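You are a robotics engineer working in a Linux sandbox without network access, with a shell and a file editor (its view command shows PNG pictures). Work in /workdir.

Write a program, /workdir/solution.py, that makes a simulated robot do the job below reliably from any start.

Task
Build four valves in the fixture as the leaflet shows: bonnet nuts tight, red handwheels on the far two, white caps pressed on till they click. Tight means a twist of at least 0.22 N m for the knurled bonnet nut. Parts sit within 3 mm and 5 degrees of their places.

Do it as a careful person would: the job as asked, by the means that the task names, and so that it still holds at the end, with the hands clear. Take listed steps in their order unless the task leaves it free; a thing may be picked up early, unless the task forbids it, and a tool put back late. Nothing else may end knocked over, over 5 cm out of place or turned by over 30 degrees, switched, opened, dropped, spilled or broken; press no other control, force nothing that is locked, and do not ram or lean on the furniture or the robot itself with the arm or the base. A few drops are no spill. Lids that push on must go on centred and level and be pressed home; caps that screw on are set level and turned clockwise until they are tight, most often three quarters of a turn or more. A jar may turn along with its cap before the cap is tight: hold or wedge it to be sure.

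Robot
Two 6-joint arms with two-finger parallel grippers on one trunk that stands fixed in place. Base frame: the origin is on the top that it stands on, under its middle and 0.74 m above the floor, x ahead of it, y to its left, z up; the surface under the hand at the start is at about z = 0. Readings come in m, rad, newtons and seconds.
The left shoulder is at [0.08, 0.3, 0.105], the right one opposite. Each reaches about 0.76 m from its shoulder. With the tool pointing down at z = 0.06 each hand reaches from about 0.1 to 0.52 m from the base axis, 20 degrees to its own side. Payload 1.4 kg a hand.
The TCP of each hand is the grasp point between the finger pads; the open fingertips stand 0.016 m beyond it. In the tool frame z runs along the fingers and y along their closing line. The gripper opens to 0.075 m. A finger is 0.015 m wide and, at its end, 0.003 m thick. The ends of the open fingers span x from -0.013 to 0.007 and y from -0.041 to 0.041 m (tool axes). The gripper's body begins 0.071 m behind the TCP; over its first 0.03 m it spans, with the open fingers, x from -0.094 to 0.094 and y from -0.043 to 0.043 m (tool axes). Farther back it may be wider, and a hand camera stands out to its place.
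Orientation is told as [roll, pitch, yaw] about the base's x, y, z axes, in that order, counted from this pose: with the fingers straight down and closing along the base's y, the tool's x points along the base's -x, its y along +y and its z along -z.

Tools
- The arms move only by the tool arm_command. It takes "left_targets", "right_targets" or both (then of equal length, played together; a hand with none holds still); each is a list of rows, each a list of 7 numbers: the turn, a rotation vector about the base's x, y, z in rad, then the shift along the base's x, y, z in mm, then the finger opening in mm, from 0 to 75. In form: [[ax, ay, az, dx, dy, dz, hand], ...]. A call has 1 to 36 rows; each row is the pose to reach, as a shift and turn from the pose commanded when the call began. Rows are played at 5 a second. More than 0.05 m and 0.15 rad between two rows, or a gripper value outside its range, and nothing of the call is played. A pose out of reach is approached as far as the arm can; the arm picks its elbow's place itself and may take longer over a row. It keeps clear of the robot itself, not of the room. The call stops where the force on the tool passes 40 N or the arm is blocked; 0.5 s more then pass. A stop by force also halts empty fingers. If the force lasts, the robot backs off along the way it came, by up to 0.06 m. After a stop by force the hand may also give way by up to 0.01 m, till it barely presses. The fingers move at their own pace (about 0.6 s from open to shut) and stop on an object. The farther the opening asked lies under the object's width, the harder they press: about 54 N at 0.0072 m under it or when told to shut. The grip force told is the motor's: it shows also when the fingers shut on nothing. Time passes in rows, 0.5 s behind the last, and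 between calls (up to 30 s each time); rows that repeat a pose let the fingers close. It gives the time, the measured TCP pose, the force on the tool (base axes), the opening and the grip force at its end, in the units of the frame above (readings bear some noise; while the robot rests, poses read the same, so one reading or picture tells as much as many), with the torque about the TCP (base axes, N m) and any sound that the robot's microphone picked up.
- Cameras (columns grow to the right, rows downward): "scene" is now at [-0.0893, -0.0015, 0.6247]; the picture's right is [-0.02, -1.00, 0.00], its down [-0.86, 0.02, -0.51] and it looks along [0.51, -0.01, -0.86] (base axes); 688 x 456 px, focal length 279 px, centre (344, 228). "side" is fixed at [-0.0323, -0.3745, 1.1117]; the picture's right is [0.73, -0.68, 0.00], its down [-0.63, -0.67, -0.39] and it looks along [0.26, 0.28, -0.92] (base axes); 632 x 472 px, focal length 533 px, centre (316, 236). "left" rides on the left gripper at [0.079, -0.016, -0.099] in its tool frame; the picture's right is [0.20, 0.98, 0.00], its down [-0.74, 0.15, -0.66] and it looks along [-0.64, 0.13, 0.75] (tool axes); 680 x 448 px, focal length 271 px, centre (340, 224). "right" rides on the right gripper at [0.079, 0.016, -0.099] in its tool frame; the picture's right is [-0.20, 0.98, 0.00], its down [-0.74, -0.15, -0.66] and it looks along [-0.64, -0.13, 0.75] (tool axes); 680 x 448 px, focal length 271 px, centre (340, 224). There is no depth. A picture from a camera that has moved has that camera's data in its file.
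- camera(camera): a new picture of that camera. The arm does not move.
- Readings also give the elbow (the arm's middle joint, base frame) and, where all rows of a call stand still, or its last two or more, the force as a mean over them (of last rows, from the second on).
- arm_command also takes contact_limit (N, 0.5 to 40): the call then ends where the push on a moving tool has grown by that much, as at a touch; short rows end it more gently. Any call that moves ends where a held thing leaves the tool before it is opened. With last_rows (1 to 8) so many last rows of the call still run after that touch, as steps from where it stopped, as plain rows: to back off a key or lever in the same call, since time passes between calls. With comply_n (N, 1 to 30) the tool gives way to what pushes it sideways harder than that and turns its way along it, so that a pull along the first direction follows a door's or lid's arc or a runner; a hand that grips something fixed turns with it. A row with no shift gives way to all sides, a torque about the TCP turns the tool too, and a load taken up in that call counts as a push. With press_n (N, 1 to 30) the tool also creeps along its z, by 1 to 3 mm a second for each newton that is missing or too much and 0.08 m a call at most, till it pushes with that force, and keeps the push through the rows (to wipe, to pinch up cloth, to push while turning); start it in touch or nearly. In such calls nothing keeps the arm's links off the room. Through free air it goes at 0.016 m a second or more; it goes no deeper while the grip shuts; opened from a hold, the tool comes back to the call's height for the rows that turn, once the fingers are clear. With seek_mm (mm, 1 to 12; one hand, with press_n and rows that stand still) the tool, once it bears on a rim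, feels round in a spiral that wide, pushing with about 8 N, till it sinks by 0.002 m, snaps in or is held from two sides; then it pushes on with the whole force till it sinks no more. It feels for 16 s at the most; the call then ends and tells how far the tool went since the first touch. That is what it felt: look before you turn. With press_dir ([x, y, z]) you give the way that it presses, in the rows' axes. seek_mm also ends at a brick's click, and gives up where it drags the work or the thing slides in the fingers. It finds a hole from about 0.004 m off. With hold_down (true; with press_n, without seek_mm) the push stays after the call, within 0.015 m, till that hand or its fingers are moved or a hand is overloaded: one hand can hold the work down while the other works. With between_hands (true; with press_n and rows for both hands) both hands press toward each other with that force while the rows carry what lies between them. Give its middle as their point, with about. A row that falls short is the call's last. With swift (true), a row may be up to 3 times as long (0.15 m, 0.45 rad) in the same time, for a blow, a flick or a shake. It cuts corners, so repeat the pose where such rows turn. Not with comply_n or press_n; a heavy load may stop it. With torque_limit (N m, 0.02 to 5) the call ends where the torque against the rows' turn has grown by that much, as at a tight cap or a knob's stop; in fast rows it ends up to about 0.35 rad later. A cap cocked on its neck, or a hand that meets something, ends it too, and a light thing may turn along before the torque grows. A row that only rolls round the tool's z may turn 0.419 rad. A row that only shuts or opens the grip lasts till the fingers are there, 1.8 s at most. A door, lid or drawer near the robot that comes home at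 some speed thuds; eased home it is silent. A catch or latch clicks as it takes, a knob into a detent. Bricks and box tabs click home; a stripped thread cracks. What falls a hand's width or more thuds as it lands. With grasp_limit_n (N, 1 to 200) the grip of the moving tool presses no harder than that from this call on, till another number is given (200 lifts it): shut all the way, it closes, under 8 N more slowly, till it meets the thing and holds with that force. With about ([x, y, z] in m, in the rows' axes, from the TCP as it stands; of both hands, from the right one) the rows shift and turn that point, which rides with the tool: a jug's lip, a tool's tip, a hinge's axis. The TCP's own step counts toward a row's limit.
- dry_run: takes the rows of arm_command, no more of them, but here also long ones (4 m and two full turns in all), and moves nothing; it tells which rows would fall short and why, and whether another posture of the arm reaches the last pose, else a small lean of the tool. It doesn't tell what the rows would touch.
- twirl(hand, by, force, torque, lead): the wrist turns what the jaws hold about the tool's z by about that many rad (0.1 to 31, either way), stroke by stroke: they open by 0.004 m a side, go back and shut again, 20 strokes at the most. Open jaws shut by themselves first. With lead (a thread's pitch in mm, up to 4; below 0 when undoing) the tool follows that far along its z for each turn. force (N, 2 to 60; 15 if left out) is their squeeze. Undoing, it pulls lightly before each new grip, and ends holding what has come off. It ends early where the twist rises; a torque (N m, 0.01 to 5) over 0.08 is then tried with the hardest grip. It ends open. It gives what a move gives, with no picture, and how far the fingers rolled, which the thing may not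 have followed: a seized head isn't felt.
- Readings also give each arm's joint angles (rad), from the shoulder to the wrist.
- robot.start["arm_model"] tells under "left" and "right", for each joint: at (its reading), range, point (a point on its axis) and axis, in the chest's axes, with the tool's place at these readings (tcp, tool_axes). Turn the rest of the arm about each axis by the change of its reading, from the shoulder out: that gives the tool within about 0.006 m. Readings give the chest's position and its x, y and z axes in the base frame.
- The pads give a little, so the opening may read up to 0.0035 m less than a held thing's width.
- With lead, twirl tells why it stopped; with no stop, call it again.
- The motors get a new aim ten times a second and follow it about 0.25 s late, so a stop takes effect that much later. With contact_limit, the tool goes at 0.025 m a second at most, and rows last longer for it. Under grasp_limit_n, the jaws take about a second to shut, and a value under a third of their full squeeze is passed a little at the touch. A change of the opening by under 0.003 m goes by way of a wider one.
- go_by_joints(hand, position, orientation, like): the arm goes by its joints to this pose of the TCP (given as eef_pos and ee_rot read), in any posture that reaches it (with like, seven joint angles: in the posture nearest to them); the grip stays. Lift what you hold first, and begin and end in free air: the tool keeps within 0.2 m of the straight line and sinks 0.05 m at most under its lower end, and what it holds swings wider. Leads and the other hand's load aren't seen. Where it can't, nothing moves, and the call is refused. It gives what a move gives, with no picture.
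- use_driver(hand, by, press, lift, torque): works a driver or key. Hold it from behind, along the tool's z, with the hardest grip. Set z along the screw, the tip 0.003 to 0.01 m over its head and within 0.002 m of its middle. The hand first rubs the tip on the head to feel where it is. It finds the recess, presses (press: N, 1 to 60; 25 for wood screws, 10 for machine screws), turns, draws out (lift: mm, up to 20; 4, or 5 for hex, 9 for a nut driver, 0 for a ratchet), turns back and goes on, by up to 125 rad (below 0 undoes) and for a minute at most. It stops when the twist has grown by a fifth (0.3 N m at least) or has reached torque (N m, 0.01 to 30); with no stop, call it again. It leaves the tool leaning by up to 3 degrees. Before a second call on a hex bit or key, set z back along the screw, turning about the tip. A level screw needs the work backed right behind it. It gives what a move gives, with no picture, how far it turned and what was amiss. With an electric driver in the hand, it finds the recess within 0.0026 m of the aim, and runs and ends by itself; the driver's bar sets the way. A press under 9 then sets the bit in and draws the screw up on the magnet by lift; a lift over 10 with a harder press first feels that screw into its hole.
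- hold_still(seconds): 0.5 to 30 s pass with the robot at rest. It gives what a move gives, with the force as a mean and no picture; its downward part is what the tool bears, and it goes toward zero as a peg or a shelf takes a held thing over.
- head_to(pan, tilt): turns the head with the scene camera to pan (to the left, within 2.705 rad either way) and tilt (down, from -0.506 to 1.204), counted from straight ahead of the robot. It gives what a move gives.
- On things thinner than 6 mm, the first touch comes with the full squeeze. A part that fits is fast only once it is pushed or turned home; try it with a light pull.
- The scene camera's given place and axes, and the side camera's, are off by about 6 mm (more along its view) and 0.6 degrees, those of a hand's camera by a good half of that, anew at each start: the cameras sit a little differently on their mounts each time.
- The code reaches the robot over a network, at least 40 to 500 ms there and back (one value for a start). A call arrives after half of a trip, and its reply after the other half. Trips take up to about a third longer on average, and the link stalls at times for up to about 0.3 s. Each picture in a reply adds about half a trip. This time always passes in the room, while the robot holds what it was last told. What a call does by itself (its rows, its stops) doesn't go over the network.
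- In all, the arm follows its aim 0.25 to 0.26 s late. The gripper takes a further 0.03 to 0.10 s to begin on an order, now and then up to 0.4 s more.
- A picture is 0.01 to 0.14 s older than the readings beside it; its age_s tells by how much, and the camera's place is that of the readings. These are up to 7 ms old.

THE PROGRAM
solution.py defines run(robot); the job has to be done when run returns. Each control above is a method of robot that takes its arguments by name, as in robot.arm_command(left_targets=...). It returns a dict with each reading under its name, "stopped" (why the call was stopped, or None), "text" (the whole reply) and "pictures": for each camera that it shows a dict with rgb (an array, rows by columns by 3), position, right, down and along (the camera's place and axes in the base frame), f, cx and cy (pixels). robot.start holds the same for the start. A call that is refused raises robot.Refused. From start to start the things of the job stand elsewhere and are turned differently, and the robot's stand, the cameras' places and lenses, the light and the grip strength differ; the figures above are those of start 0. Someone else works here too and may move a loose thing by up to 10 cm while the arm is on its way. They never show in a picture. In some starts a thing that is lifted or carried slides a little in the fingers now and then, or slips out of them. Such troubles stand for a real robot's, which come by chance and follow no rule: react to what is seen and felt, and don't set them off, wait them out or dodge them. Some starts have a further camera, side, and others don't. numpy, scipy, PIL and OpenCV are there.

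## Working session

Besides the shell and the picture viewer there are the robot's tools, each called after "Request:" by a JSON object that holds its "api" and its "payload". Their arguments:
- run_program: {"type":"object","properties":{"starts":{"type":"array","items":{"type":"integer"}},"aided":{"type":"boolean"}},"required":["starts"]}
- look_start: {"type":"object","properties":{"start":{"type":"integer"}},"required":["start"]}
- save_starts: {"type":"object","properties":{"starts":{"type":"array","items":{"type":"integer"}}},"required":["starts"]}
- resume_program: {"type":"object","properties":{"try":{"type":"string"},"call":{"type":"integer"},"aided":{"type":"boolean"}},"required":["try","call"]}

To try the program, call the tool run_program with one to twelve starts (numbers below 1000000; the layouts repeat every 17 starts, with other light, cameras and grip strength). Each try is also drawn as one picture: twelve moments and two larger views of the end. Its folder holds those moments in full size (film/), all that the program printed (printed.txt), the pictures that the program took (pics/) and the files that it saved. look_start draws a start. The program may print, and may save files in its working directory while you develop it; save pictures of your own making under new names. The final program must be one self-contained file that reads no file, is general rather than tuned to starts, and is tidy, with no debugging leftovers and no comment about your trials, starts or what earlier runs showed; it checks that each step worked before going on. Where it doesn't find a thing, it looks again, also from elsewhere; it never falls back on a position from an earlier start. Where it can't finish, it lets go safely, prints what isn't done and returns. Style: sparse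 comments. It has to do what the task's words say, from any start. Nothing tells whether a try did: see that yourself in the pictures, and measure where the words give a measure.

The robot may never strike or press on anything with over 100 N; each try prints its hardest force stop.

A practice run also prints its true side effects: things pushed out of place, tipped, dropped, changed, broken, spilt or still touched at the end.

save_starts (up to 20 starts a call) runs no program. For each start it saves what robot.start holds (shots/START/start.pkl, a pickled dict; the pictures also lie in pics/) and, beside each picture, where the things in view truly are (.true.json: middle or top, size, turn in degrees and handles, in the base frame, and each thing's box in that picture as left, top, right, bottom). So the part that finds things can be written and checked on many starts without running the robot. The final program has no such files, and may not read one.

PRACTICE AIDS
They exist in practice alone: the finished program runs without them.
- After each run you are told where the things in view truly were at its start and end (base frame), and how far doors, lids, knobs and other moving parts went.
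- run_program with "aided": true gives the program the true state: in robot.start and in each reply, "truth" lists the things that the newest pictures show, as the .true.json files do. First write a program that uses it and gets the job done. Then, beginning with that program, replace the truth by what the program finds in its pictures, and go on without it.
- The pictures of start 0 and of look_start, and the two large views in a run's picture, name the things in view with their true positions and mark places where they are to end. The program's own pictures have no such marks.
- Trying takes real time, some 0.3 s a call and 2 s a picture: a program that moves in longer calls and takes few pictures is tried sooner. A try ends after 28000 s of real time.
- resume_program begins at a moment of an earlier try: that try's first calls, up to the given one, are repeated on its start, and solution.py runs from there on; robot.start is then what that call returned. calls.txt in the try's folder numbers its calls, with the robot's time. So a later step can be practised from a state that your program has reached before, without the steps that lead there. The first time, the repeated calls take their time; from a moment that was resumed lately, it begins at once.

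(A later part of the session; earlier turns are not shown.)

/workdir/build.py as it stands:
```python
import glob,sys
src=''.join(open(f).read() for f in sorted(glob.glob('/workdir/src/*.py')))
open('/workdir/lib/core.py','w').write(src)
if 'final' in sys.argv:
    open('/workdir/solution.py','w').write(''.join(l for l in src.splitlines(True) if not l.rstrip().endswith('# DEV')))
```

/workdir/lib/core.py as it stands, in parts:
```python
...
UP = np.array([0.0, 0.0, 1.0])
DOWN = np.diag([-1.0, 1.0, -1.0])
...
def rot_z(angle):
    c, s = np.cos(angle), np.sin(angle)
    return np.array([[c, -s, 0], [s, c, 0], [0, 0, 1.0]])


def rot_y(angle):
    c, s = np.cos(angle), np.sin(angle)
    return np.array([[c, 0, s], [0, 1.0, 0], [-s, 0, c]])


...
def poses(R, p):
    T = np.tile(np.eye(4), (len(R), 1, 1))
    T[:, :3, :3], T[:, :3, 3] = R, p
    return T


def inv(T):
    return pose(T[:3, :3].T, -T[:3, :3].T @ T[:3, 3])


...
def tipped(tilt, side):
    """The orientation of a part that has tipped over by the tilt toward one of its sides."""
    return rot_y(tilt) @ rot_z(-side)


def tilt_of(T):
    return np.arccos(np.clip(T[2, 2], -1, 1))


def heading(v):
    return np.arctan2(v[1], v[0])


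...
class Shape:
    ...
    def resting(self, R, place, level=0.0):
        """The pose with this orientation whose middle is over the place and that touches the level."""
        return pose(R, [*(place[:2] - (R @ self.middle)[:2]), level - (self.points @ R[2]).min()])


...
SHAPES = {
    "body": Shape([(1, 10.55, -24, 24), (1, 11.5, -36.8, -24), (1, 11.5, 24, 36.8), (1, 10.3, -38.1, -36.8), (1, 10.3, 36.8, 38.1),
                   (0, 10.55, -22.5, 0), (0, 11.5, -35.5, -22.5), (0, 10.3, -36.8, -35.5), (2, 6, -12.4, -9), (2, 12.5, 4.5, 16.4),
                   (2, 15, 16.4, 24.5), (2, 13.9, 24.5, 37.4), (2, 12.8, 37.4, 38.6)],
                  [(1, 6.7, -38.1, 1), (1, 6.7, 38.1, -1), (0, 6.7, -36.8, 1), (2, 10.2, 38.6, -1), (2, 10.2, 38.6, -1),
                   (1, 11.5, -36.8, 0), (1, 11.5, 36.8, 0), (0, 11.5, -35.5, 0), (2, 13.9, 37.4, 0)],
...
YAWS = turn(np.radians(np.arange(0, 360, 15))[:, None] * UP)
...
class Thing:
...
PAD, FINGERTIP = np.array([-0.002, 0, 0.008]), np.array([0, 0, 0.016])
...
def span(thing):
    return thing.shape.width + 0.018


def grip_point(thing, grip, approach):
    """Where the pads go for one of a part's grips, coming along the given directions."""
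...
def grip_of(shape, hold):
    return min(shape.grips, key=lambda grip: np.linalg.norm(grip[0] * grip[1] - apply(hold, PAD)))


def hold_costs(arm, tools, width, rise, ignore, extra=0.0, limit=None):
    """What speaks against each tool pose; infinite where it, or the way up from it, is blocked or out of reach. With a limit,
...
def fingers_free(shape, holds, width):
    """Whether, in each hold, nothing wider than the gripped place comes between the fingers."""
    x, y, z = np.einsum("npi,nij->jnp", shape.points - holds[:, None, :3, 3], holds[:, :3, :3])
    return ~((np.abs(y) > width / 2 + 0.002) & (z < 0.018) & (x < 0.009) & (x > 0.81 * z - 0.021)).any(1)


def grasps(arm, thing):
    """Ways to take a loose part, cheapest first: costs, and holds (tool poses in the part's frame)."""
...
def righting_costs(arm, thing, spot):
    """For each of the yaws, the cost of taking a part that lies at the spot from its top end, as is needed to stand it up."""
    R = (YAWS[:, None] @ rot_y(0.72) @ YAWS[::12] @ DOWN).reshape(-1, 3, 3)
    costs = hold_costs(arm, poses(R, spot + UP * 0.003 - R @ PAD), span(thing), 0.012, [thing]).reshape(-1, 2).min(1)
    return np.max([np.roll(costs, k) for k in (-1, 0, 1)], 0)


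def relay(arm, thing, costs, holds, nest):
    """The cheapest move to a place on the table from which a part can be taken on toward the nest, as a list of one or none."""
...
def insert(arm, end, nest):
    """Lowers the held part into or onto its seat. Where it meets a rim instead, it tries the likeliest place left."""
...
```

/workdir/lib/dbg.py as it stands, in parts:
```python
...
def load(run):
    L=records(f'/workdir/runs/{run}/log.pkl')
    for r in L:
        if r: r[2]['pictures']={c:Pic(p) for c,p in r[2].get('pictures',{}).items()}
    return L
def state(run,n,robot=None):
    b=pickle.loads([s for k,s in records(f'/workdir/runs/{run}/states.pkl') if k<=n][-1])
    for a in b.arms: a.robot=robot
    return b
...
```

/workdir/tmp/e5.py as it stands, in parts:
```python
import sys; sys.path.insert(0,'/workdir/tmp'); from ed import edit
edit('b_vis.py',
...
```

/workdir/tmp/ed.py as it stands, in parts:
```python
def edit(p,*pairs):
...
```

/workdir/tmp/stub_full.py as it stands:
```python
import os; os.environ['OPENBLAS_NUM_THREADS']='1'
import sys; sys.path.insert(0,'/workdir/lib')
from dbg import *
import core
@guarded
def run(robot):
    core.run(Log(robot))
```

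```bash
cd /workdir; cat src/g_job.py; cat lib/dbg.py; cat tmp/p5.py
```

```text
# ---------------------------------------------------------------- handling parts

HOVER, PITCH, TIGHT_NUT, TWIST = 0.095, 0.0015, 0.0567, 0.4


def take_turn(arm):
    for other in arm.bench.arms:
        if other is not arm:
            other.park()


def tool_on(thing, hold, R=None):
    R = thing.T[:3, :3] @ hold[:3, :3] if R is None else R
    return pose(R, grip_point(thing, grip_of(thing.shape, hold), R[:, 2]) - R @ PAD)


def confirm(arm, thing):
    """Looks whether a loose part is still there, and notes where exactly. A pose that fits two pictures is kept."""
    before, view = Thing(thing.kind, thing.T), arm.look()
    place = thing.middle  # DEV
    seen = arm.bench.note(view, thing.middle)
    if thing in arm.bench.loose and not (thing in seen and thing.kind == before.kind and abs(thing.T[:, 2] @ before.T[:, 2]) > 0.95):
        T, share = sharpen(view, before.shape, before.T, view.free, 0.005)
        if share > max(0.6, sharpen(view, thing.shape, thing.T, view.free)[1] * (thing in seen)):
            thing.kind, thing.shape, thing.T, seen = before.kind, before.shape, T, [thing]
            thing.check_face(view, view.free)
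    dbg("hover", before.kind, thing in seen, thing.kind, place * 1000, (thing.middle - place) * 1000, thing.merit, "tilt", np.degrees(tilt_of(thing.T)))  # DEV
    snap(view, seen, "hover")  # DEV
    return thing in seen and thing.kind == before.kind


def approach(arm, thing, plan):
    """Brings the hand over a loose part until its camera confirms it. The plan gives a tool pose and what else was
    chosen; its latest result is handed on."""
    looks = 0
    for _ in range(25):
        tool, *rest = plan()
        if tool is None:
            break
        before = arm.T
        with contextlib.suppress(NoWay):
            arm.hover(tool, max(HOVER, thing.middle[2] + 0.05), span(thing), back=0.04 * (not thing.upright))
            if looks > 2 or (looks and gap(arm.T[:3, 3], before[:3, 3]) < 0.025):
                return tool, *rest
            looks += 1
            if not confirm(arm, thing):
                thing.merit, thing.failures = thing.merit - 0.3, thing.failures + 1
                raise Trouble("the part is not where it was seen")
    raise NoWay(f"no way to get at the {thing.kind}")


def push_free(arm, thing):
    first, last = approach(arm, thing, lambda: best_push(arm, thing)[1:])
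    arm.grip(0.002)
    arm.line(lifted(first, 0.008))
    arm.settle(first, 0.002, FINGERTIP, 3)
    arm.line(pose(p=(last - first)[:3, 3]) @ arm.aimed(), 0.005)
    thing.T, thing.merit = pose(p=0.8 * (last - first)[:3, 3]) @ thing.T, 0.0
    arm.rise(0.07)
    look_near(arm, thing.middle)


def pick(arm, thing, hold):
    tool, top, lean = tool_on(thing, hold), thing.T[:3, 2], 0.007 if abs(thing.T[2, 2]) > 0.93 else 0.03
    axis, place, width = grip_of(thing.shape, hold)
    arm.line(lifted(tool, 0.012), 0.015)
    view = arm.look()
    T, share = sharpen(view, thing.shape, thing.T, view.free, 0.003, lean)
    dbg("close look", (T - thing.T)[:3, 3] * 1000, apply(T, thing.shape.points)[:, 2].min() * 1000, share)  # DEV
    snap(view, [Thing(thing.kind, T)], "close")  # DEV
    if share > 0.35:
        thing.T = T
    elif thing.upright:
        raise Trouble(f"the {thing.kind} is not between the fingers")
    if share > 0.5 and not thing.face_seen and thing.check_face(view, view.free).T[:3, 2] @ top < 0:
        raise Trouble(f"the {thing.kind} lies the other way round")
    thing.T = arm.bench.grounded(view, thing)
    tool = tool_on(thing, hold, tool[:3, :3])
    arm.line(pose(p=tool[:3, 3] - arm.T[:3, 3]) @ arm.aimed())
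    arm.settle(tool, 0.0015, PAD, 3)
    arm.grip(0)
    dbg("grip", arm.width * 1000, (arm.T - tool)[:3, 3] * 1000, arm.q)  # DEV
    if not 0.92 * width - 0.0012 < arm.width < 1.1 * width + 0.002:
        raise Trouble(f"the fingers did not close on the {thing.kind}")
    view = arm.look()
    across, point, axis = arm.T[:3, 1], apply(thing.T, axis * place), thing.T[:3, :3] @ axis
    thing.T = moved(thing.T, np.r_[np.cross(across, axis) * (across @ axis), -across * apply(inv(arm.T), point)[1]], point)
    T, share = sharpen(view, thing.shape, thing.T, view.free, 0.0015, lean)
    dbg("held", (T - thing.T)[:3, 3] * 1000, apply(T, thing.shape.points)[:, 2].min() * 1000, tilt_of(T), share)  # DEV
    if share > 0.4:
        thing.T = arm.bench.grounded(view, Thing(thing.kind, T))
    snap(view, [thing], "held")  # DEV
    arm.bench.loose.remove(thing)
    thing.origin, thing.T, arm.held = thing.T, inv(arm.T) @ thing.T, thing
    arm.rise(0.03)


def check_hold(arm, view):
    """Follows the held part if it has slid in the fingers. A cap shows too little of itself to tell a swing."""
    thing, T, axes = arm.held, arm.T @ arm.held.T, arm.T[:3, :3]
    firm = refit(view, thing.shape, T, [0.005, 0.01, 0.01, 0.0005, 0.0004, 0.0005], view.free, axes)
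    swings, spread = ((0,), 0.01) if thing.kind == "cap" else ((0, -0.12, 0.12, -0.25, 0.25), 0.06)
    slid = max((refit(view, thing.shape, moved(T, np.r_[swing * axes[:, 1], 0, 0, 0], apply(arm.T, PAD)),
                      [0.01, spread, 0.03, 0.002, 0.0004, 0.004], view.free, axes) for swing in swings), key=lambda fit: fit[1])
    T, share, _ = slid if slid[1] > max(0.55, firm[1] + 0.2) else firm
    dbg("hold", firm[1], slid[1], "SLID" * (T is slid[0]), (inv(arm.T) @ T - thing.T)[:3, 3] * 1000, turn_of((inv(arm.T) @ T @ inv(thing.T))[:3, :3]))  # DEV
    snap(view, [Thing(thing.kind, T)] + arm.bench.mounted(), "hold")  # DEV
    thing.T = inv(arm.T) @ T
    return share


def holding(arm, end):
    """The tool pose that gives the held part this pose."""
    return end @ inv(arm.held.T)


def release(arm):
    thing, arm.held = arm.held, None
    thing.T = arm.T @ thing.T
    arm.play([arm.q], thing.shape.width + 0.012)
    return thing


def set_down(arm, end):
    thing = arm.held
    arm.hover(holding(arm, end), HOVER)
    view, middle = arm.look(), apply(end, thing.shape.middle)
    check_hold(arm, view)
    arm.bench.note(view, middle)
    if arm.bench.distance(middle[None])[0] < thing.shape.radius + 0.005:
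        raise NoWay("the place is taken")
    tool = holding(arm, end)
    arm.line(lifted(tool, 0.006), 0.012)
    sink(arm, tool[2, 3] - 0.006, 0.005)
    arm.bench.loose.append(release(arm))
    R = turn(unit(np.cross(end[:3, 2], UP)) * tilt_of(end) * (end[2, 2] > 0.78)) @ end[:3, :3]
    thing.T, thing.eye, thing.face_seen = thing.shape.resting(R, thing.middle), thing.middle + UP, abs(R[2, 2]) < 0.5
    arm.rise(0.045)


def sink(arm, level, push):
    """Lowers the tool to a level, or until it stands still with the command leading it by the push. Gives its pose before
    the last step."""
    lag = np.clip(arm.T[2, 3] - arm.aimed()[2, 3], -0.012, 0.002)
    for k in range(12):
        before = arm.T
        arm.line(lifted(arm.aimed(), before[2, 3] - lag - push - arm.aimed()[2, 3]), 0.004)
        dbg("sink", (arm.T[2, 3] - level) * 1000, (arm.T - before)[:3, 3] * 1000, arm.reply[arm.side + "_ft_force"])  # DEV
        if not level < arm.T[2, 3] < before[2, 3] - 0.0012:
            break
    return before if k else arm.T


def fit_mounted(arm, view, kind, nest, play, height=None):
    """The pose of a part in a nest, with the share of its edges that fit; play is its spread sideways and up."""
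    seat = lifted(seat_of(arm.bench, kind, nest), (height or SEATS[kind]) - SEATS[kind])
    before = [thing for stack in arm.bench.built for thing in stack
              if gap(thing.middle, view.T[:3, 3]) < gap(seat[:3, 3], view.T[:3, 3]) - 0.02]
    hulls = [hull for thing in before for hull in thing.hulls()]
    free = view.without(hulls + arm.load_hulls(), 2)

    def edges(eye):
        rows = SHAPES[kind].edges(eye)
        for thing in arm.bench.built[nest]:
            if thing.kind != kind:
                T = inv(thing.T) @ seat
                rows = rows[~thing.shape.hides(apply(T, rows[:, :3]), apply(T, eye))]
        return rows

    spread = np.array([0.005, 0.005, 0.02, play[0], play[0], play[1]])
    start, _ = best_shift(view, edges, seat, grid(1.5, 0.5, np.diag(spread[3:])), free)
    T, share, count = fit_edges(view, edges, seat, spread, free, start, reaches=(3, 2, 1.5, 1.5))
    dbg("mounted", kind, nest, (T - seat)[:3, 3] * 1000, tilt_of(T), share, count)  # DEV
    snap(view, [Thing(kind, T)], "mounted")  # DEV
    return T, share * min(1, count / 20)


def align(arm, tool, foot, tolerance):
    """Nudges the held part's foot to where the tool pose has it; the height matters less."""
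    for _ in range(4):
        miss = apply(tool, foot) - apply(arm.T, foot)
        if np.linalg.norm(miss * [1, 1, 0.2]) < tolerance:
            return
        arm.follow([pose(p=0.85 * miss) @ arm.aimed()])


def insert(arm, end, nest):
    """Lowers the held part into or onto its seat. Where it meets a rim instead, it tries the likeliest place left."""
    thing, entry = arm.held, ENTRIES[arm.held.kind]
    over = max(entry, TIP - SEATS["nut"] if thing.kind == "nut" else 0)
    arm.hover(holding(arm, end), holding(arm, end)[2, 3] + over + 0.014, leeway=0)
    view = arm.look_at_fixture()
    if check_hold(arm, view) < 0.25:
        raise Trouble(f"the {thing.kind} has turned in the fingers")
    for below in arm.bench.built[nest][1::2] or arm.bench.built[nest]:
        guide, share = fit_mounted(arm, view, below.kind, nest, (0.001, 0.0002))
        if share > 0.45:
            end = pose(end[:3, :3], [*apply(guide, UP * below.shape.grip)[:2], end[2, 3]])
            break
    if over > entry:
        high = arm.true_poses([arm.raised(arm.posture(holding(arm, end)), holding(arm, end)[2, 3] + over - 0.008, 0)])[0][0]
        arm.line(high)
        align(arm, high, thing.T[:3, 3], 0.0015)
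    tool, foot = holding(arm, end), thing.T[:3, 3]
    arm.line(pose(p=(arm.aimed() - arm.T)[:3, 3] * [1, 1, 0]) @ lifted(tool, entry + 0.004), 0.006)
    offsets, swerve = grid(0.005, 0.00025), np.zeros(3)
    chance = (1 + (gap(offsets @ rot_z(heading(tool[:, 0])) / [0.0017, 0.0013, 1], (0, 0))) ** 2) ** -2
    for k in range(30):
        aim = offsets[cv2.GaussianBlur(chance.reshape(41, 41), (0, 0), 2).argmax()]
        align(arm, pose(p=aim - swerve) @ lifted(tool, entry + 0.003), foot, 0.0007)
        above, start = arm.aimed(), apply(arm.T, foot)
        dbg("aligned", k, aim * 1000, (start - end[:3, 3]) * 1000)  # DEV
        touch = apply(sink(arm, tool[2, 3] - 0.008, 0.008), foot)
        dbg("sunk", (apply(arm.T, foot) - end[:3, 3]) * 1000, (touch - end[:3, 3]) * 1000)  # DEV
        if apply(arm.T, foot)[2] - end[2, 3] < (0.008 if thing.kind == "body" else 0.005):
            return
        chance *= 1 - 0.9 * np.exp(-(gap(offsets, touch - end[:3, 3]) / 0.001) ** 4)
        swerve += ((touch - start) * [1, 1, 0] - swerve) / min(k + 2, 4)
        arm.line(lifted(above, 0.001), 0.005)
    raise Trouble(f"the {thing.kind} does not go into its seat")


def press_home(arm):
    """Pushes the held cap straight down, harder each time, until it clicks."""
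    foot, start = arm.held.T[:3, 3], inverse(arm.side, arm.aim)
    place = apply(arm.T, foot)
    for force in (3, 6, 10, 14, 18):
        if not arm.clicked and gap(apply(arm.T, foot), place) < 0.003:
            arm.play([start + arm.yielding(-UP * force * share, foot) for share in (0.8, 1)])
            dbg("press", force, (apply(arm.T, foot) - place) * 1000, arm.clicked)  # DEV
    if not arm.clicked:
        raise Trouble("the cap does not click")


def stroke_turns(arm, nest):
    """Tool orientations of the longest clockwise stroke about a nest's axis."""
    centre, best = seat_of(arm.bench, "nut", nest)[:3, 3] + UP * 0.006, []
    yaws = turn((heading(centre - BASES[arm.side]) - np.arange(-16, 17) * 0.14)[:, None] * UP)
    for lean in (0.1, 0.05, 0.15, 0, 0.2, 0.25, 0.3, 0.35, 0.4, 0.45, 0.5):
        R = yaws @ rot_y(-lean) @ DOWN
        good = np.isfinite(hold_costs(arm, poses(R, centre - R @ PAD), 0.05, 0.008, arm.bench.built[nest]))
        for run in np.split(np.arange(len(R)), np.flatnonzero(~good)):
            best = R[run[1:]] if len(run) - 1 > 1.1 * len(best) else best
    return best


def twist(arm):
    return arm.reply[arm.side + "_torque"][2]


def regrip(arm, stroke, index, lags):
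    """Swings the open fingers round a nut to one pose of the stroke and shuts them there."""
    here = (stroke[:, :3, 1] @ arm.T[:3, 1]).argmax()
    way = np.linspace(here, index, abs(here - index) + 1).astype(int)
    arm.follow(pose(p=-np.mean(lags, 0)) @ stroke[way], 0.05)
    lags.append((arm.T - arm.aimed())[:3, 3])
    arm.settle(stroke[index], 0.0013, PAD, 2)
    arm.grip(0)
    if abs(arm.width - SHAPES["nut"].width) > 0.004:
        raise Trouble("the fingers did not close on the nut")


def tighten(arm, centre, idle):
    """Turns the gripped nut on slowly; tells whether the twist, less that of free turning, reached its mark."""
    start = lifted(arm.aimed(), -0.008)
    for angle in np.arange(1, 11) * 0.05:
        arm.follow([moved(start, np.r_[0, 0, -angle, 0, 0, 0], centre)] * 2)
        dbg("tighten", angle, twist(arm), idle, (apply(arm.T, PAD) - centre) * 1000, arm.q[5])  # DEV
        if twist(arm) - idle > TWIST:
            return True
    return False


def screw_down(arm, nest):
    """Turns a nut stroke by stroke until the twist rises, then takes a fresh grip and tightens it."""
    nut, R = arm.bench.built[nest][-1], stroke_turns(arm, nest)
    if len(R) < 6:
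        raise Trouble("no room to turn the nut")
    centre, middle = nut.T[:3, 3] + UP * 0.0095, len(R) // 2 - 2
    start = pose(R[middle], centre - R[middle] @ PAD)
    arm.hover(start, TIP + 0.02, 0.05, 0)
    arm.look_at_fixture()
    arm.line(start)
    lags, idle, turned, free = [(arm.T - arm.aimed())[:3, 3]], [], 0.0, True
    if nut.failures:
        # It may have started cocked: back it off first.
        stroke = poses(R, centre - R @ PAD)
        regrip(arm, stroke, len(R) - 1, lags)
        arm.follow(pose(p=-np.mean(lags, 0)) @ stroke[::-1])
        arm.play([arm.q], 0.05)
    while not nut.fast:
        if turned > 60:
            raise Trouble("the nut does not get tight")
        stroke = poses(R, centre - R @ PAD)
        regrip(arm, stroke, 0 if free else middle, lags)
        start = arm.T
        if free:
            free = arm.follow(pose(p=-np.mean(lags, 0) - UP * 0.005) @ stroke, torque_limit=0.15)
            idle += [twist(arm)] * free
        else:
            nut.fast, free = tighten(arm, centre, np.median(idle or [0.2])), True
        angle = (heading(start[:, 1]) - heading(arm.T[:, 1]) + 0.5) % (2 * np.pi) - 0.5
        nut.T[2, 3] = max(TIGHT_NUT, nut.T[2, 3] - angle * PITCH / 2 / np.pi)
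        turned, centre = turned + max(angle, 1), nut.T[:3, 3] + UP * 0.0095
        dbg("stroke", len(R), turned, free, arm.width * 1000, (apply(arm.T, PAD) - centre) * 1000, twist(arm))  # DEV
        arm.play([arm.q], 0.05)
import pickle,time,sys,os,traceback
import numpy as np, cv2
np.set_printoptions(precision=3,suppress=True,linewidth=170)
S={'log':None}
def fmt(a):
    if isinstance(a,(float,np.floating)): return f'{a:.2f}'
    if isinstance(a,(list,tuple)) and a and isinstance(a[0],float): a=np.array(a)
    if isinstance(a,np.ndarray): return '['+' '.join(f'{x:.2f}' if abs(a).max()<3.2 else f'{x:.1f}' for x in a.ravel())+']'
    return str(a)
def dbg(*a):
    line=' '.join(fmt(x) for x in a)
    if S['log'] is None:
        if S.get('echo'): print(line)
        return
    with open('trace.txt','a') as f: f.write(f"{S['log'].n} {line}\n")
def snap(view,things,tag):
    if S['log'] is None: return
    with open('snaps.pkl','ab') as f: pickle.dump((S['log'].n,tag,view.T,[(t.kind,t.T) for t in things]),f)
def checkpoint(bench):
    if S['log'] is None: return
    with open('states.pkl','ab') as f: pickle.dump((S['log'].n,pickle.dumps(bench)),f)
class Log:
    def __init__(s,robot,n=0):
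        s._r=robot; s.start=robot.start; s.Refused=robot.Refused; s.n=n; S['log']=s
        s._f=open('log.pkl','wb')
        for k in range(n): pickle.dump(None,s._f)
        pickle.dump(('start',{},robot.start),s._f)
    def __getattr__(s,name):
        if name.startswith('__'): raise AttributeError(name)
        def call(**kw):
            s.n+=1
            if s.n>S.get('cap',1250): raise Done('call cap')
            o=getattr(s._r,name)(**kw)
            extra=[l for l in o['text'].split('\n') if not l.startswith(('left_','right_','chest','head','clock','stops so','left joints','right joints','taken'))]
            if extra: dbg('   >>',name,extra)
            pickle.dump((name,kw,{**o,'pictures':{c:{**p,'rgb':cv2.imencode('.png',np.ascontiguousarray(p['rgb']))[1]} for c,p in o.get('pictures',{}).items()}}),s._f); s._f.flush()
            return o
        return call
    def __reduce__(s): return (type(None),())
def records(path):
    out=[]
    with open(path,'rb') as f:
        while True:
            try: out.append(pickle.load(f))
            except (EOFError,pickle.UnpicklingError): return out
class Pic(dict):
    def __getitem__(s,k):
        v=dict.__getitem__(s,k)
        return cv2.imdecode(v,1) if k=='rgb' and v.ndim<3 else v
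def load(run):
    L=records(f'/workdir/runs/{run}/log.pkl')
    for r in L:
        if r: r[2]['pictures']={c:Pic(p) for c,p in r[2].get('pictures',{}).items()}
    return L
def state(run,n,robot=None):
    b=pickle.loads([s for k,s in records(f'/workdir/runs/{run}/states.pkl') if k<=n][-1])
    for a in b.arms: a.robot=robot
    return b
class Done(Exception): pass
class Replay:
    class Refused(Exception): pass
    def __init__(s,L,n=0): s.L=L; s.n=n; s.start=next(r for r in L if r)[2]
    def __getattr__(s,name):
        if name.startswith('__'): raise AttributeError(name)
        def call(**kw):
            s.n+=1
            if s.n>=len(s.L) or s.L[s.n][0]!=name: raise Done(f'{s.n} {name}')
            return s.L[s.n][2]
        return call
    def __reduce__(s): return (type(None),())
def guarded(f):
    def run(robot):
        try: f(robot)
        except Exception as e:
            dbg(traceback.format_exc()); print('EXC',repr(e))
    return run
def truth_near(reply,p,r=0.035):
    return [(t['name'].split()[-1],t['centre'][:2],t['foot_top_z'],t['yaw'],t['tilt']) for t in reply.get('truth') or [] if np.hypot(t['centre'][0]-p[0],t['centre'][1]-p[1])<r]
import os; os.environ['OPENBLAS_NUM_THREADS']='1'
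import sys; sys.path[:0]=['/workdir/lib','/workdir']
from dbg import *
from core import *
rng=np.random.default_rng(int(sys.argv[1]))
for st in sys.argv[2:]:
  for kind,falls,n in eval(os.environ['K']) if 'K' in os.environ else (('body',[(46,0),(82,0),(122,135),(122,-135)],85),('spindle',[(78,0),(78,0),(103,0)],220),('nut',[(180,0)]*2,340),('blue wheel',[(180,0)],600),('cap',[(90,0),(180,0)],700)):
    for f in falls:
        b=state('015_start'+st,n); sh=SHAPES[kind]
        for a in b.arms: a.barred=[]
        while True:
            p=np.array([rng.uniform(0.08,0.48),rng.uniform(-0.45,0.45),0.01])
            t=Thing(kind,sh.resting(rot_z(rng.uniform(0,7))@tipped(*np.radians(f)),p))
            if b.distance(apply(t.T,sh.points)).min()>0.003 and 0.15<min(gap(p,x) for x in BASES.values())<0.45: break
        b.loose.append(t); out=[]; t0=time.time()
        for k in range(7):
            P=[(m[0],a.side,m) for a in b.arms for m in plan_with(a,t,[2])[:1]]
            if not P:
                c,f1,f2=min((best_push(a,t) for a in b.arms),key=lambda p:p[0])
                if f1 is None: out.append('STUCK'); break
                out.append('push'); t.T=pose(p=0.8*(f2-f1)[:3,3])@t.T; continue
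            c,s,(_,hold,end,nest)=min(P,key=lambda p:p[0])
            out.append(f"{s[0]}{c:.0f}:{np.degrees(np.arcsin(-(t.T@hold)[2,0])):.0f}/{np.degrees(np.arcsin(-(end@hold)[2,0])):.0f}>{np.degrees(tilt_of(end)):.0f}")
            if nest is not None: break
            R=turn(unit(np.cross(end[:3,2],UP))*tilt_of(end)*(end[2,2]>0.78))@end[:3,:3]; t.T=sh.resting(R,apply(end,sh.middle))
        print(st,kind,f[0],p[:2].round(2),*out,'%.1fs'%(time.time()-t0),flush=True)
```

```bash
cd /workdir; python3 build.py; cp tmp/stub_full.py solution.py; K="[('body',[(122,135),(122,-135)]*3,85)]" timeout 550 python3 tmp/p5.py 0 1 7
```

```text
1 body 122 [ 0.33 -0.21] r67:-22/63>36 r3:17/17>0 4.8s
1 body 122 [0.45 0.28] l140:11/11>122 l74:-22/63>36 l2:11/11>0 5.3s
1 body 122 [ 0.42 -0.42] r137:11/11>122 r136:11/11>122 r136:11/11>122 r136:11/11>122 r136:11/11>122 r136:11/11>122 r136:11/11>122 19.3s
1 body 122 [ 0.2  -0.07] r61:-39/60>23 r3:17/17>0 5.1s
1 body 122 [0.13 0.15] r137:11/11>122 r136:11/11>122 r136:11/11>122 r136:11/11>122 r136:11/11>122 r136:11/11>122 r136:11/11>122 19.9s
1 body 122 [ 0.36 -0.1 ] r137:11/11>122 r136:11/11>122 r136:11/11>122 r136:11/11>122 r136:11/11>122 r136:11/11>122 r136:11/11>122 17.9s
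7 body 122 [0.37 0.02] r71:-22/63>36 r5:22/23>0 3.9s
7 body 122 [ 0.4  -0.24] r139:-11/-11>122 r59:-39/60>23 r5:22/23>0 5.1s
7 body 122 [ 0.31 -0.18] r60:-39/60>23 r5:22/23>0 3.1s
7 body 122 [ 0.41 -0.02] l138:11/11>122 l62:-34/59>30 l2:11/11>0 7.3s
7 body 122 [0.38 0.01] r138:11/11>122 r57:-39/60>23 r5:22/23>0 6.1s
7 body 122 [ 0.22 -0.06] l69:-22/63>36 l2:11/11>0 3.8s
```

```bash
cd /workdir; cat > tmp/p6.py <<'E'
import os; os.environ['OPENBLAS_NUM_THREADS']='1'
import sys; sys.path[:0]=['/workdir/lib','/workdir']
from dbg import *
from core import *
b=state('015_start1',85); b.loose=[]
for a in b.arms: a.barred=[]
arm=b.arms[1]; print(b.fixture[:3,3])
sh=SHAPES['body']
for p in ([0.3,-0.35,0.01],):
  p=np.array(p)
  rc=righting_costs(arm,Thing('body',np.eye(4)),p)
  for yaw in range(0,360,15):
    t=Thing('body',sh.resting(rot_z(np.radians(yaw))@tipped(*np.radians((122,135))),p))
    b.loose=[t]
    c,h=grasps(arm,t)
    T=t.T@h
    ang=np.degrees(np.arccos(-h[:,2,2]))
    m=relay(arm,t,c,h,2)
    gi=[ [k for k,g in enumerate(sh.grips) if g is grip_of(sh,x)][0] for x in h]
    s=''
    for g in set(gi):
        k=np.array(gi)==g
        j=np.flatnonzero(k)[ang[k].argmin()]
        s+=f' g{g}: n{k.sum()} minang {ang[j]:.0f} lean {np.degrees(np.arcsin(-T[j,2,0])):.0f} c{c[j]:.0f};'
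    print(yaw,'rc %.0f'%rc[yaw//15],s, m and (round(m[0][0]),round(np.degrees(tilt_of(m[0][2])))))
E
timeout 550 python3 tmp/p6.py
```

```text
[0.274 0.1   0.   ]
0 rc inf  g0: n5 minang 88 lean -34 c10; g1: n5 minang 130 lean -22 c11; g2: n31 minang 95 lean -45 c19; g3: n20 minang 110 lean 22 c7; (59, 30)
15 rc inf  g0: n5 minang 88 lean -34 c10; g1: n5 minang 130 lean -22 c16; g2: n32 minang 95 lean -45 c19; g3: n18 minang 110 lean 22 c6; (59, 30)
30 rc 13  g0: n6 minang 83 lean -39 c12; g2: n31 minang 95 lean 45 c10; g3: n15 minang 110 lean 22 c6; (56, 23)
45 rc 12  g0: n7 minang 77 lean -45 c14; g2: n30 minang 88 lean 56 c12; g3: n13 minang 110 lean 22 c6; (55, 23)
60 rc 12  g0: n7 minang 77 lean -45 c14; g2: n25 minang 88 lean 56 c12; g3: n12 minang 110 lean 22 c6; (55, 23)
75 rc 12  g0: n7 minang 77 lean -45 c14; g1: n2 minang 131 lean -45 c37; g2: n19 minang 88 lean 56 c15; g3: n11 minang 110 lean 22 c6; (55, 23)
90 rc 12  g0: n7 minang 77 lean -45 c14; g1: n5 minang 130 lean -22 c11; g2: n17 minang 88 lean 56 c29; g3: n11 minang 110 lean 22 c6; (55, 23)
105 rc 4  g0: n7 minang 77 lean -45 c14; g1: n5 minang 130 lean -22 c11; g2: n10 minang 110 lean 22 c7; g3: n10 minang 110 lean 22 c6; (55, 23)
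120 rc 4  g0: n7 minang 77 lean -45 c14; g1: n5 minang 130 lean -22 c11; g2: n14 minang 88 lean 56 c25; g3: n11 minang 110 lean 22 c6; (55, 23)
135 rc 5  g0: n3 minang 77 lean -45 c25; g1: n5 minang 130 lean -22 c11; g2: n19 minang 88 lean 56 c13; g3: n11 minang 110 lean 22 c6; (62, 23)
150 rc 6  g1: n5 minang 130 lean -22 c11; g2: n25 minang 88 lean 56 c12; g3: n12 minang 110 lean 22 c6; (136, 122)
165 rc 6  g1: n5 minang 130 lean -22 c11; g2: n30 minang 88 lean 56 c13; g3: n13 minang 110 lean 22 c6; (136, 122)
180 rc 6  g1: n4 minang 130 lean -22 c11; g2: n32 minang 92 lean 51 c12; g3: n15 minang 110 lean 22 c6; (136, 122)
195 rc 5  g0: n1 minang 77 lean -45 c37; g1: n3 minang 130 lean -22 c11; g2: n33 minang 95 lean -45 c18; g3: n18 minang 110 lean 22 c6; (79, 23)
210 rc 4  g0: n6 minang 77 lean -45 c14; g1: n3 minang 130 lean -22 c11; g2: n32 minang 95 lean -45 c19; g3: n20 minang 110 lean 22 c7; (55, 23)
225 rc 4  g0: n7 minang 77 lean -45 c13; g1: n2 minang 130 lean -22 c11; g2: n28 minang 99 lean -39 c17; g3: n19 minang 113 lean 17 c7; (55, 23)
240 rc 5  g0: n7 minang 77 lean -45 c13; g1: n3 minang 130 lean -22 c11; g2: n22 minang 103 lean -34 c15; g3: n15 minang 124 lean -6 c8; (55, 23)
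255 rc 12  g0: n7 minang 77 lean -45 c13; g1: n3 minang 130 lean -22 c11; g2: n16 minang 106 lean -28 c13; g3: n11 minang 127 lean 11 c5; (55, 23)
270 rc 12  g0: n7 minang 77 lean -45 c13; g1: n4 minang 130 lean -23 c11; g2: n16 minang 106 lean -28 c14; g3: n7 minang 127 lean 11 c5; (55, 23)
285 rc 12  g0: n7 minang 77 lean -45 c13; g1: n5 minang 130 lean -23 c11; g2: n15 minang 110 lean -22 c11; g3: n2 minang 127 lean 11 c6; (55, 23)
300 rc 13  g0: n7 minang 77 lean -45 c15; g1: n5 minang 130 lean -22 c11; g2: n16 minang 106 lean -28 c13; g3: n1 minang 127 lean 11 c6; (55, 23)
315 rc inf  g0: n6 minang 83 lean -39 c13; g1: n5 minang 130 lean -22 c11; g2: n16 minang 106 lean -28 c13; g3: n8 minang 127 lean 11 c6; (56, 23)
330 rc inf  g0: n5 minang 88 lean -34 c10; g1: n5 minang 130 lean -22 c11; g2: n20 minang 103 lean -34 c15; g3: n14 minang 127 lean 11 c6; (59, 30)
345 rc inf  g0: n5 minang 88 lean -34 c10; g1: n5 minang 130 lean -22 c11; g2: n26 minang 99 lean -39 c17; g3: n18 minang 116 lean 11 c7; (60, 30)
```

```bash
cd /workdir; cat > tmp/e20.py <<'E'
import sys; sys.path.insert(0,'/workdir/tmp')
from ed import edit
edit('f_plan',('''    R = (YAWS[:, None] @ rot_y(0.72) @ YAWS[::12] @ DOWN).reshape(-1, 3, 3)
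    costs = hold_costs(arm, poses(R, spot + UP * 0.003 - R @ PAD), span(thing), 0.012, [thing]).reshape(-1, 2).min(1)
''','''    shape, leans = thing.shape, rot_y(0.72) @ YAWS[::12] @ DOWN
    R = rot_z(heading(thing.T[:, 2])) @ leans
    free = fingers_free(shape, inv(thing.T) @ poses(R, grip_point(thing, shape.grips[0], R[:, :, 2]) - R @ PAD), shape.width)
    R = (YAWS[:, None] @ leans).reshape(-1, 3, 3)
    costs = hold_costs(arm, poses(R, spot + UP * 0.003 - R @ PAD), span(thing), 0.012, [thing])
    costs = (costs.reshape(-1, 2) + 30 * ~free).min(1)
'''))
E
cat tmp/ed.py; python3 tmp/e20.py; python3 build.py;  K="[('body',[(122,135),(122,-135)]*3,85)]" timeout 550 python3 tmp/p5.py 0 1 & K="[('body',[(122,135),(122,-135)]*3,85)]" timeout 550 python3 tmp/p5.py 1 2 16; wait
```

```text
def edit(p,*pairs):
    p='/workdir/src/'+p; s=open(p).read()
    for pair in pairs:
        if len(pair)==2:
            old,new=pair; assert s.count(old)==1,(p,s.count(old),old); s=s.replace(old,new)
        else:
            a,b,new=pair; assert s.count(a)==1,(p,s.count(a),a); i=s.index(a); j=s.index(b,i) if b else len(s); s=s[:i]+new+s[j:]
    open(p,'w').write(s)
1 body 122 [ 0.33 -0.21] r67:-22/63>36 r3:17/17>0 3.7s
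1 body 122 [0.45 0.28] l140:11/11>122 l74:-22/63>36 l2:11/11>0 4.7s
2 body 122 [ 0.46 -0.17] r139:11/11>122 r139:11/11>122 r139:11/11>122 r139:11/11>122 r139:11/11>122 r139:11/11>122 r139:11/11>122 17.6s
2 body 122 [0.21 0.26] l74:-34/59>30 l2:11/11>0 3.3s
1 body 122 [ 0.42 -0.42] r137:11/11>122 r136:11/11>122 r136:11/11>122 r136:11/11>122 r136:11/11>122 r136:11/11>122 r136:11/11>122 19.8s
1 body 122 [ 0.2  -0.07] r61:-39/60>23 r3:17/17>0 5.0s
2 body 122 [0.1  0.03] r139:11/11>122 r139:11/11>122 r139:11/11>122 r139:11/11>122 r139:11/11>122 r139:11/11>122 r139:11/11>122 20.3s
2 body 122 [ 0.32 -0.22] r70:-22/63>36 r2:11/11>0 3.7s
2 body 122 [0.42 0.34] l139:11/11>122 l60:-39/60>23 l2:11/11>0 4.9s
2 body 122 [ 0.19 -0.44] r58:-39/60>23 r2:11/11>0 3.1s
1 body 122 [0.13 0.15] r137:11/11>122 r136:11/11>122 r136:11/11>122 r136:11/11>122 r136:11/11>122 r136:11/11>122 r136:11/11>122 21.0s
16 body 122 [0.17 0.13] r137:11/11>122 l70:-22/63>36 l2:11/11>0 8.4s
16 body 122 [ 0.47 -0.31] r137:11/11>122 l68:-22/63>36 l2:11/11>0 5.2s
16 body 122 [0.41 0.35] l62:-39/60>23 l2:11/11>0 2.5s
1 body 122 [ 0.36 -0.1 ] r137:11/11>122 r136:11/11>122 r136:11/11>122 r136:11/11>122 r136:11/11>122 r136:11/11>122 r136:11/11>122 18.2s
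16 body 122 [ 0.36 -0.29] r137:11/11>122 l68:-22/63>36 l2:11/11>0 6.3s
16 body 122 [0.12 0.12] l74:-34/59>30 l2:11/11>0 3.5s
16 body 122 [0.43 0.12] l138:11/11>122 l137:11/11>122 l137:11/11>122 l137:11/11>122 l137:11/11>122 l137:11/11>122 l137:11/11>122 17.3sTraceback (most recent call last):
  File "/workdir/tmp/e20.py", line 3, in <module>
    edit('f_plan',('''    R = (YAWS[:, None] @ rot_y(0.72) @ YAWS[::12] @ DOWN).reshape(-1, 3, 3)
    ~~~~^^^^^^^^^^^^^^^^^^^^^^^^^^^^^^^^^^^^^^^^^^^^^^^^^^^^^^^^^^^^^^^^^^^^^^^^^^^^^^^^^^^^^^^^^
        costs = hold_costs(arm, poses(R, spot + UP * 0.003 - R @ PAD), span(thing), 0.012, [thing]).reshape(-1, 2).min(1)
        ^^^^^^^^^^^^^^^^^^^^^^^^^^^^^^^^^^^^^^^^^^^^^^^^^^^^^^^^^^^^^^^^^^^^^^^^^^^^^^^^^^^^^^^^^^^^^^^^^^^^^^^^^^^^^^^^^
    ...<5 lines>...
        costs = (costs.reshape(-1, 2) + 30 * ~free).min(1)
        ^^^^^^^^^^^^^^^^^^^^^^^^^^^^^^^^^^^^^^^^^^^^^^^^^^
    '''))
    ^^^^^
  File "/workdir/tmp/ed.py", line 2, in edit
    p='/workdir/src/'+p; s=open(p).read()
                           ~~~~^^^
FileNotFoundError: [Errno 2] No such file or directory: '/workdir/src/f_plan'
```

```bash
cd /workdir; sed -i "s/'f_plan'/'f_plan.py'/" tmp/e20.py; python3 tmp/e20.py; python3 build.py;  K="[('body',[(122,135),(122,-135)]*3,85)]" timeout 550 python3 tmp/p5.py 0 1 & K="[('body',[(122,135),(122,-135)]*3,85)]" timeout 550 python3 tmp/p5.py 1 2 16; wait
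```

```text
1 body 122 [ 0.33 -0.21] r67:-22/63>36 r3:17/17>0 4.7s
2 body 122 [ 0.46 -0.17] r149:11/11>122 r58:-39/60>23 r2:11/11>0 6.0s
2 body 122 [0.21 0.26] l74:-34/59>30 l2:11/11>0 4.1s
1 body 122 [0.45 0.28] l148:11/11>122 l58:-39/60>23 l2:11/11>0 6.3s
1 body 122 [ 0.42 -0.42] r145:-11/-11>122 r56:-39/60>23 r3:17/17>0 6.8s
2 body 122 [0.1  0.03] r149:11/11>122 r58:-39/60>23 r2:11/11>0 9.1s
2 body 122 [ 0.32 -0.22] r70:-22/63>36 r2:11/11>0 5.2s
1 body 122 [ 0.2  -0.07] r61:-39/60>23 r3:17/17>0 6.6s
2 body 122 [0.42 0.34] l147:11/11>122 l59:-39/60>23 l2:11/11>0 6.1s
1 body 122 [0.13 0.15] r148:11/11>122 r57:-39/60>23 r3:17/17>0 9.8s
2 body 122 [ 0.19 -0.44] r58:-39/60>23 r2:11/11>0 4.2s
1 body 122 [ 0.36 -0.1 ] r147:11/11>122 r58:-39/60>23 r3:17/17>0 6.9s
16 body 122 [0.17 0.13] l145:11/11>122 l58:-39/60>23 l2:11/11>0 7.6s
16 body 122 [ 0.47 -0.31] r150:11/11>122 r58:-39/60>23 r3:11/11>0 4.3s
16 body 122 [0.41 0.35] l62:-39/60>23 l2:11/11>0 2.5s
16 body 122 [ 0.36 -0.29] r150:11/11>122 r58:-39/60>23 r3:11/11>0 5.8s
16 body 122 [0.12 0.12] l74:-34/59>30 l2:11/11>0 4.8s
16 body 122 [0.43 0.12] l146:11/11>122 l56:-39/60>23 l2:11/11>0 7.1s
```

```bash
cd /workdir; ls shots | head -40; ls runs | tail -30; python3 - <<'E'
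import json,glob,numpy as np
P=[]
for f in glob.glob('shots/*/pics/*scene*.true.json'):
    d=json.load(open(f))
    L=d if isinstance(d,list) else d.get('things',d)
    for t in L:
        if any(k in t['name'] for k in ('body','spindle','nut','wheel','cap')): P.append(t.get('centre') or t.get('middle'))
P=np.array(P); print(len(P),P.min(0),P.max(0))
E
cat tmp/sv.py
```

```text
0
1
10
11
12
13
14
15
16
2
3
4
5
6
7
8
9
012_start6
013_start1
013_start2
013_start4
013_start5
014_start0
015_start0
015_start1
015_start10
015_start11
015_start12
015_start16
015_start2
015_start3
015_start4
015_start5
015_start7
015_start9
016_start1
016_start11
016_start13
016_start14
016_start15
016_start16
016_start2
016_start4
016_start6
016_start7
016_start8
016_start9
272 [-0.003 -0.73   0.007] [0.638 0.642 0.037]
# sv.py run... : replay the survey of full runs and compare with truth
import os; os.environ['OPENBLAS_NUM_THREADS']='1'
import sys; sys.path[:0]=['/workdir/lib','/workdir']
from dbg import *
from core import *
NAMES={'nickel-plated valve body':'body','valve spindle':'spindle','red handwheel':'red wheel','blue handwheel':'blue wheel','knurled bonnet nut':'nut','white spindle cap':'cap'}
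for run in sys.argv[1:]:
    L=load(run); n0,s=records(f'/workdir/runs/{run}/states.pkl')[0]; b=pickle.loads(s); old=b.loose; b.loose=[]; t0=time.time()
    for n in range(n0):
        name,kw,o=L[n]
        if 'left_eef_pos' in o:
            for a in b.arms: a.read(o)
        if name=='camera' and n>9:
            v=View(o['pictures'][kw['camera']])
            if kw['camera']!='scene':
                a=b.arms[kw['camera']=='right']
                if abs(a.q[1:5]-lookout(0)[1:5]).max()>0.08: continue
                v.T=a.mount; v.free=v.without(hand_hulls(a.width),2); v.T=a.T@a.mount
            b.note(v)
    T=[(NAMES[t['name']],np.array(t['centre'])) for r in L[:n0] for t in r[2].get('truth') or [] if t['name'] in NAMES]
    print(run,[sum(t.kind==k for t in b.loose) for k in SHAPES],'was',[sum(t.kind==k for t in old) for k in SHAPES],'%.0fs'%(time.time()-t0))
    for t in old:
        if not any(t.kind==u.kind and gap(t.middle,u.middle)<0.03 for u in b.loose): print('   gone',t.kind,t.middle.round(3),round(t.merit,2))
    for t in b.loose:
        if not any(t.kind==u.kind and gap(t.middle,u.middle)<0.03 for u in old) or not t.upright: print('   odd',t.kind,t.middle.round(3),round(t.merit,2),round(np.degrees(tilt_of(t.T))),[k for k,p in T if gap(p,t.middle)<0.03][:1])
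```

View /workdir/start0/pics/000_side.png

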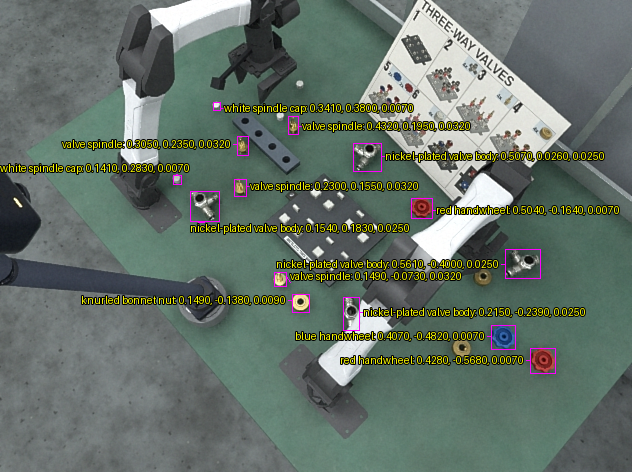

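```bash
cd /workdir; python3 - <<'E'
import json,glob,numpy as np
seen=set()
for f in sorted(glob.glob('shots/*/pics/*.true.json')):
    d=json.load(open(f))
    L=d if isinstance(d,list) else d.get('things',d)
    for t in L:
        c=t.get('centre') or t.get('middle')
        if any(k in t['name'] for k in ('body','spindle','nut','wheel','cap')):
            d=min(np.hypot(c[0]-0.06,c[1]-s*0.3) for s in (1,-1))
            key=(f.split('/')[1],t['name'],tuple(c))
            if (abs(c[1])>0.6 or c[0]<0.05 or d>0.52 or t.get('tilt',0)>20) and key not in seen: seen.add(key); print(*key,round(d,2),t.get('tilt'))
E
timeout 500 python3 tmp/sv.py 015_start0 015_start1 015_start2 015_start3 015_start4 015_start5 > tmp/o1.txt & timeout 500 python3 tmp/sv.py 015_start7 015_start9 015_start10 015_start11 015_start12 015_start16 > tmp/o2.txt; wait; cat tmp/o1.txt tmp/o2.txt
```

```text
0 nickel-plated valve body (0.507, 0.026, 0.025) 0.52 0
1 nickel-plated valve body (0.027, -0.15, 0.025) 0.15 0
10 red handwheel (0.378, -0.684, 0.007) 0.5 0
10 blue handwheel (0.477, -0.68, 0.007) 0.56 0
10 valve spindle (0.033, -0.14, 0.015) 0.16 78
11 knurled bonnet nut (0.521, -0.013, 0.009) 0.54 0
11 white spindle cap (0.522, 0.058, 0.007) 0.52 0
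12 knurled bonnet nut (0.506, -0.003, 0.009) 0.54 0
14 red handwheel (0.571, -0.087, 0.007) 0.55 0
14 knurled bonnet nut (0.498, -0.007, 0.009) 0.53 0
15 nickel-plated valve body (0.638, -0.516, 0.025) 0.62 0
16 red handwheel (0.287, -0.62, 0.007) 0.39 0
16 blue handwheel (0.589, -0.588, 0.007) 0.6 0
2 knurled bonnet nut (0.503, 0.002, 0.009) 0.53 0
3 valve spindle (0.136, 0.178, 0.015) 0.14 78
4 valve spindle (0.201, 0.61, 0.032) 0.34 0
4 nickel-plated valve body (0.459, 0.642, 0.025) 0.53 0
4 knurled bonnet nut (0.499, -0.005, 0.009) 0.53 0
5 valve spindle (0.587, 0.223, 0.032) 0.53 0
6 blue handwheel (0.627, -0.369, 0.007) 0.57 0
7 nickel-plated valve body (-0.003, 0.456, 0.025) 0.17 0
7 valve spindle (0.021, 0.146, 0.032) 0.16 0
8 knurled bonnet nut (0.599, -0.134, 0.009) 0.56 0
9 valve spindle (0.53, -0.042, 0.032) 0.54 0
9 blue handwheel (0.379, -0.73, 0.007) 0.54 0
015_start0 [4, 4, 4, 2, 3, 4] was [4, 4, 4, 2, 2, 5] 32s
   gone cap [0.162 0.425 0.007] 0.14
   odd blue wheel [ 0.065 -0.732  0.022] 0.66 90 []
015_start1 [4, 4, 4, 2, 5, 4] was [4, 4, 4, 2, 4, 4] 30s
   odd blue wheel [ 0.062 -0.746  0.022] 0.69 90 []
015_start2 [5, 4, 4, 2, 4, 4] was [4, 4, 4, 2, 3, 4] 42s
   odd body [0.122 0.378 0.026] 0.32 0 []
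   odd blue wheel [ 0.051 -0.768  0.022] 0.63 90 []
015_start3 [5, 4, 4, 2, 4, 4] was [4, 4, 4, 2, 4, 4] 47s
   odd spindle [0.137 0.179 0.014] 0.97 78 ['spindle']
   odd body [ 0.119 -0.922  0.026] 0.4 0 []
015_start4 [4, 4, 4, 2, 2, 6] was [4, 4, 4, 2, 2, 5] 40s
015_start5 [4, 4, 4, 2, 5, 4] was [4, 5, 4, 2, 3, 5] 44s
   gone cap [ 0.148 -0.387  0.007] 0.17
   gone spindle [0.473 0.245 0.015] 0.21
   odd blue wheel [ 0.075 -0.778  0.022] 0.54 90 []
015_start7 [6, 4, 4, 2, 3, 5] was [5, 4, 4, 2, 2, 4] 35s
   odd body [ 0.08  -0.477  0.026] 0.16 0 []
   odd blue wheel [ 0.05  -0.718  0.022] 0.69 90 []
015_start9 [4, 4, 4, 2, 2, 5] was [4, 4, 5, 2, 2, 4] 30s
   gone nut [ 0.388 -0.151  0.023] 0.51
   odd cap [ 0.203 -0.994  0.007] 0.37 0 []
015_start10 [4, 4, 4, 2, 3, 4] was [3, 4, 4, 2, 2, 5] 34s
   gone cap [ 0.165 -0.386  0.007] 0.96
   odd spindle [ 0.03  -0.138  0.014] 0.88 78 ['spindle']
   odd body [ 0.146 -0.406  0.025] 0.93 0 ['body']
   odd blue wheel [ 0.2   -0.904  0.022] 0.31 90 []
015_start11 [4, 4, 4, 2, 4, 5] was [4, 4, 4, 2, 3, 5] 44s
   odd cap [0.735 0.231 0.007] 0.33 0 []
   odd blue wheel [ 0.068 -0.765  0.022] 0.64 90 []
015_start12 [5, 4, 4, 2, 3, 5] was [4, 4, 4, 2, 3, 4] 46s
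   odd body [ 0.11  -0.901  0.025] 0.46 0 []
015_start16 [4, 4, 4, 2, 3, 5] was [4, 4, 4, 2, 2, 5] 41s
   odd blue wheel [ 0.064 -0.8    0.022] 0.67 90 []
```

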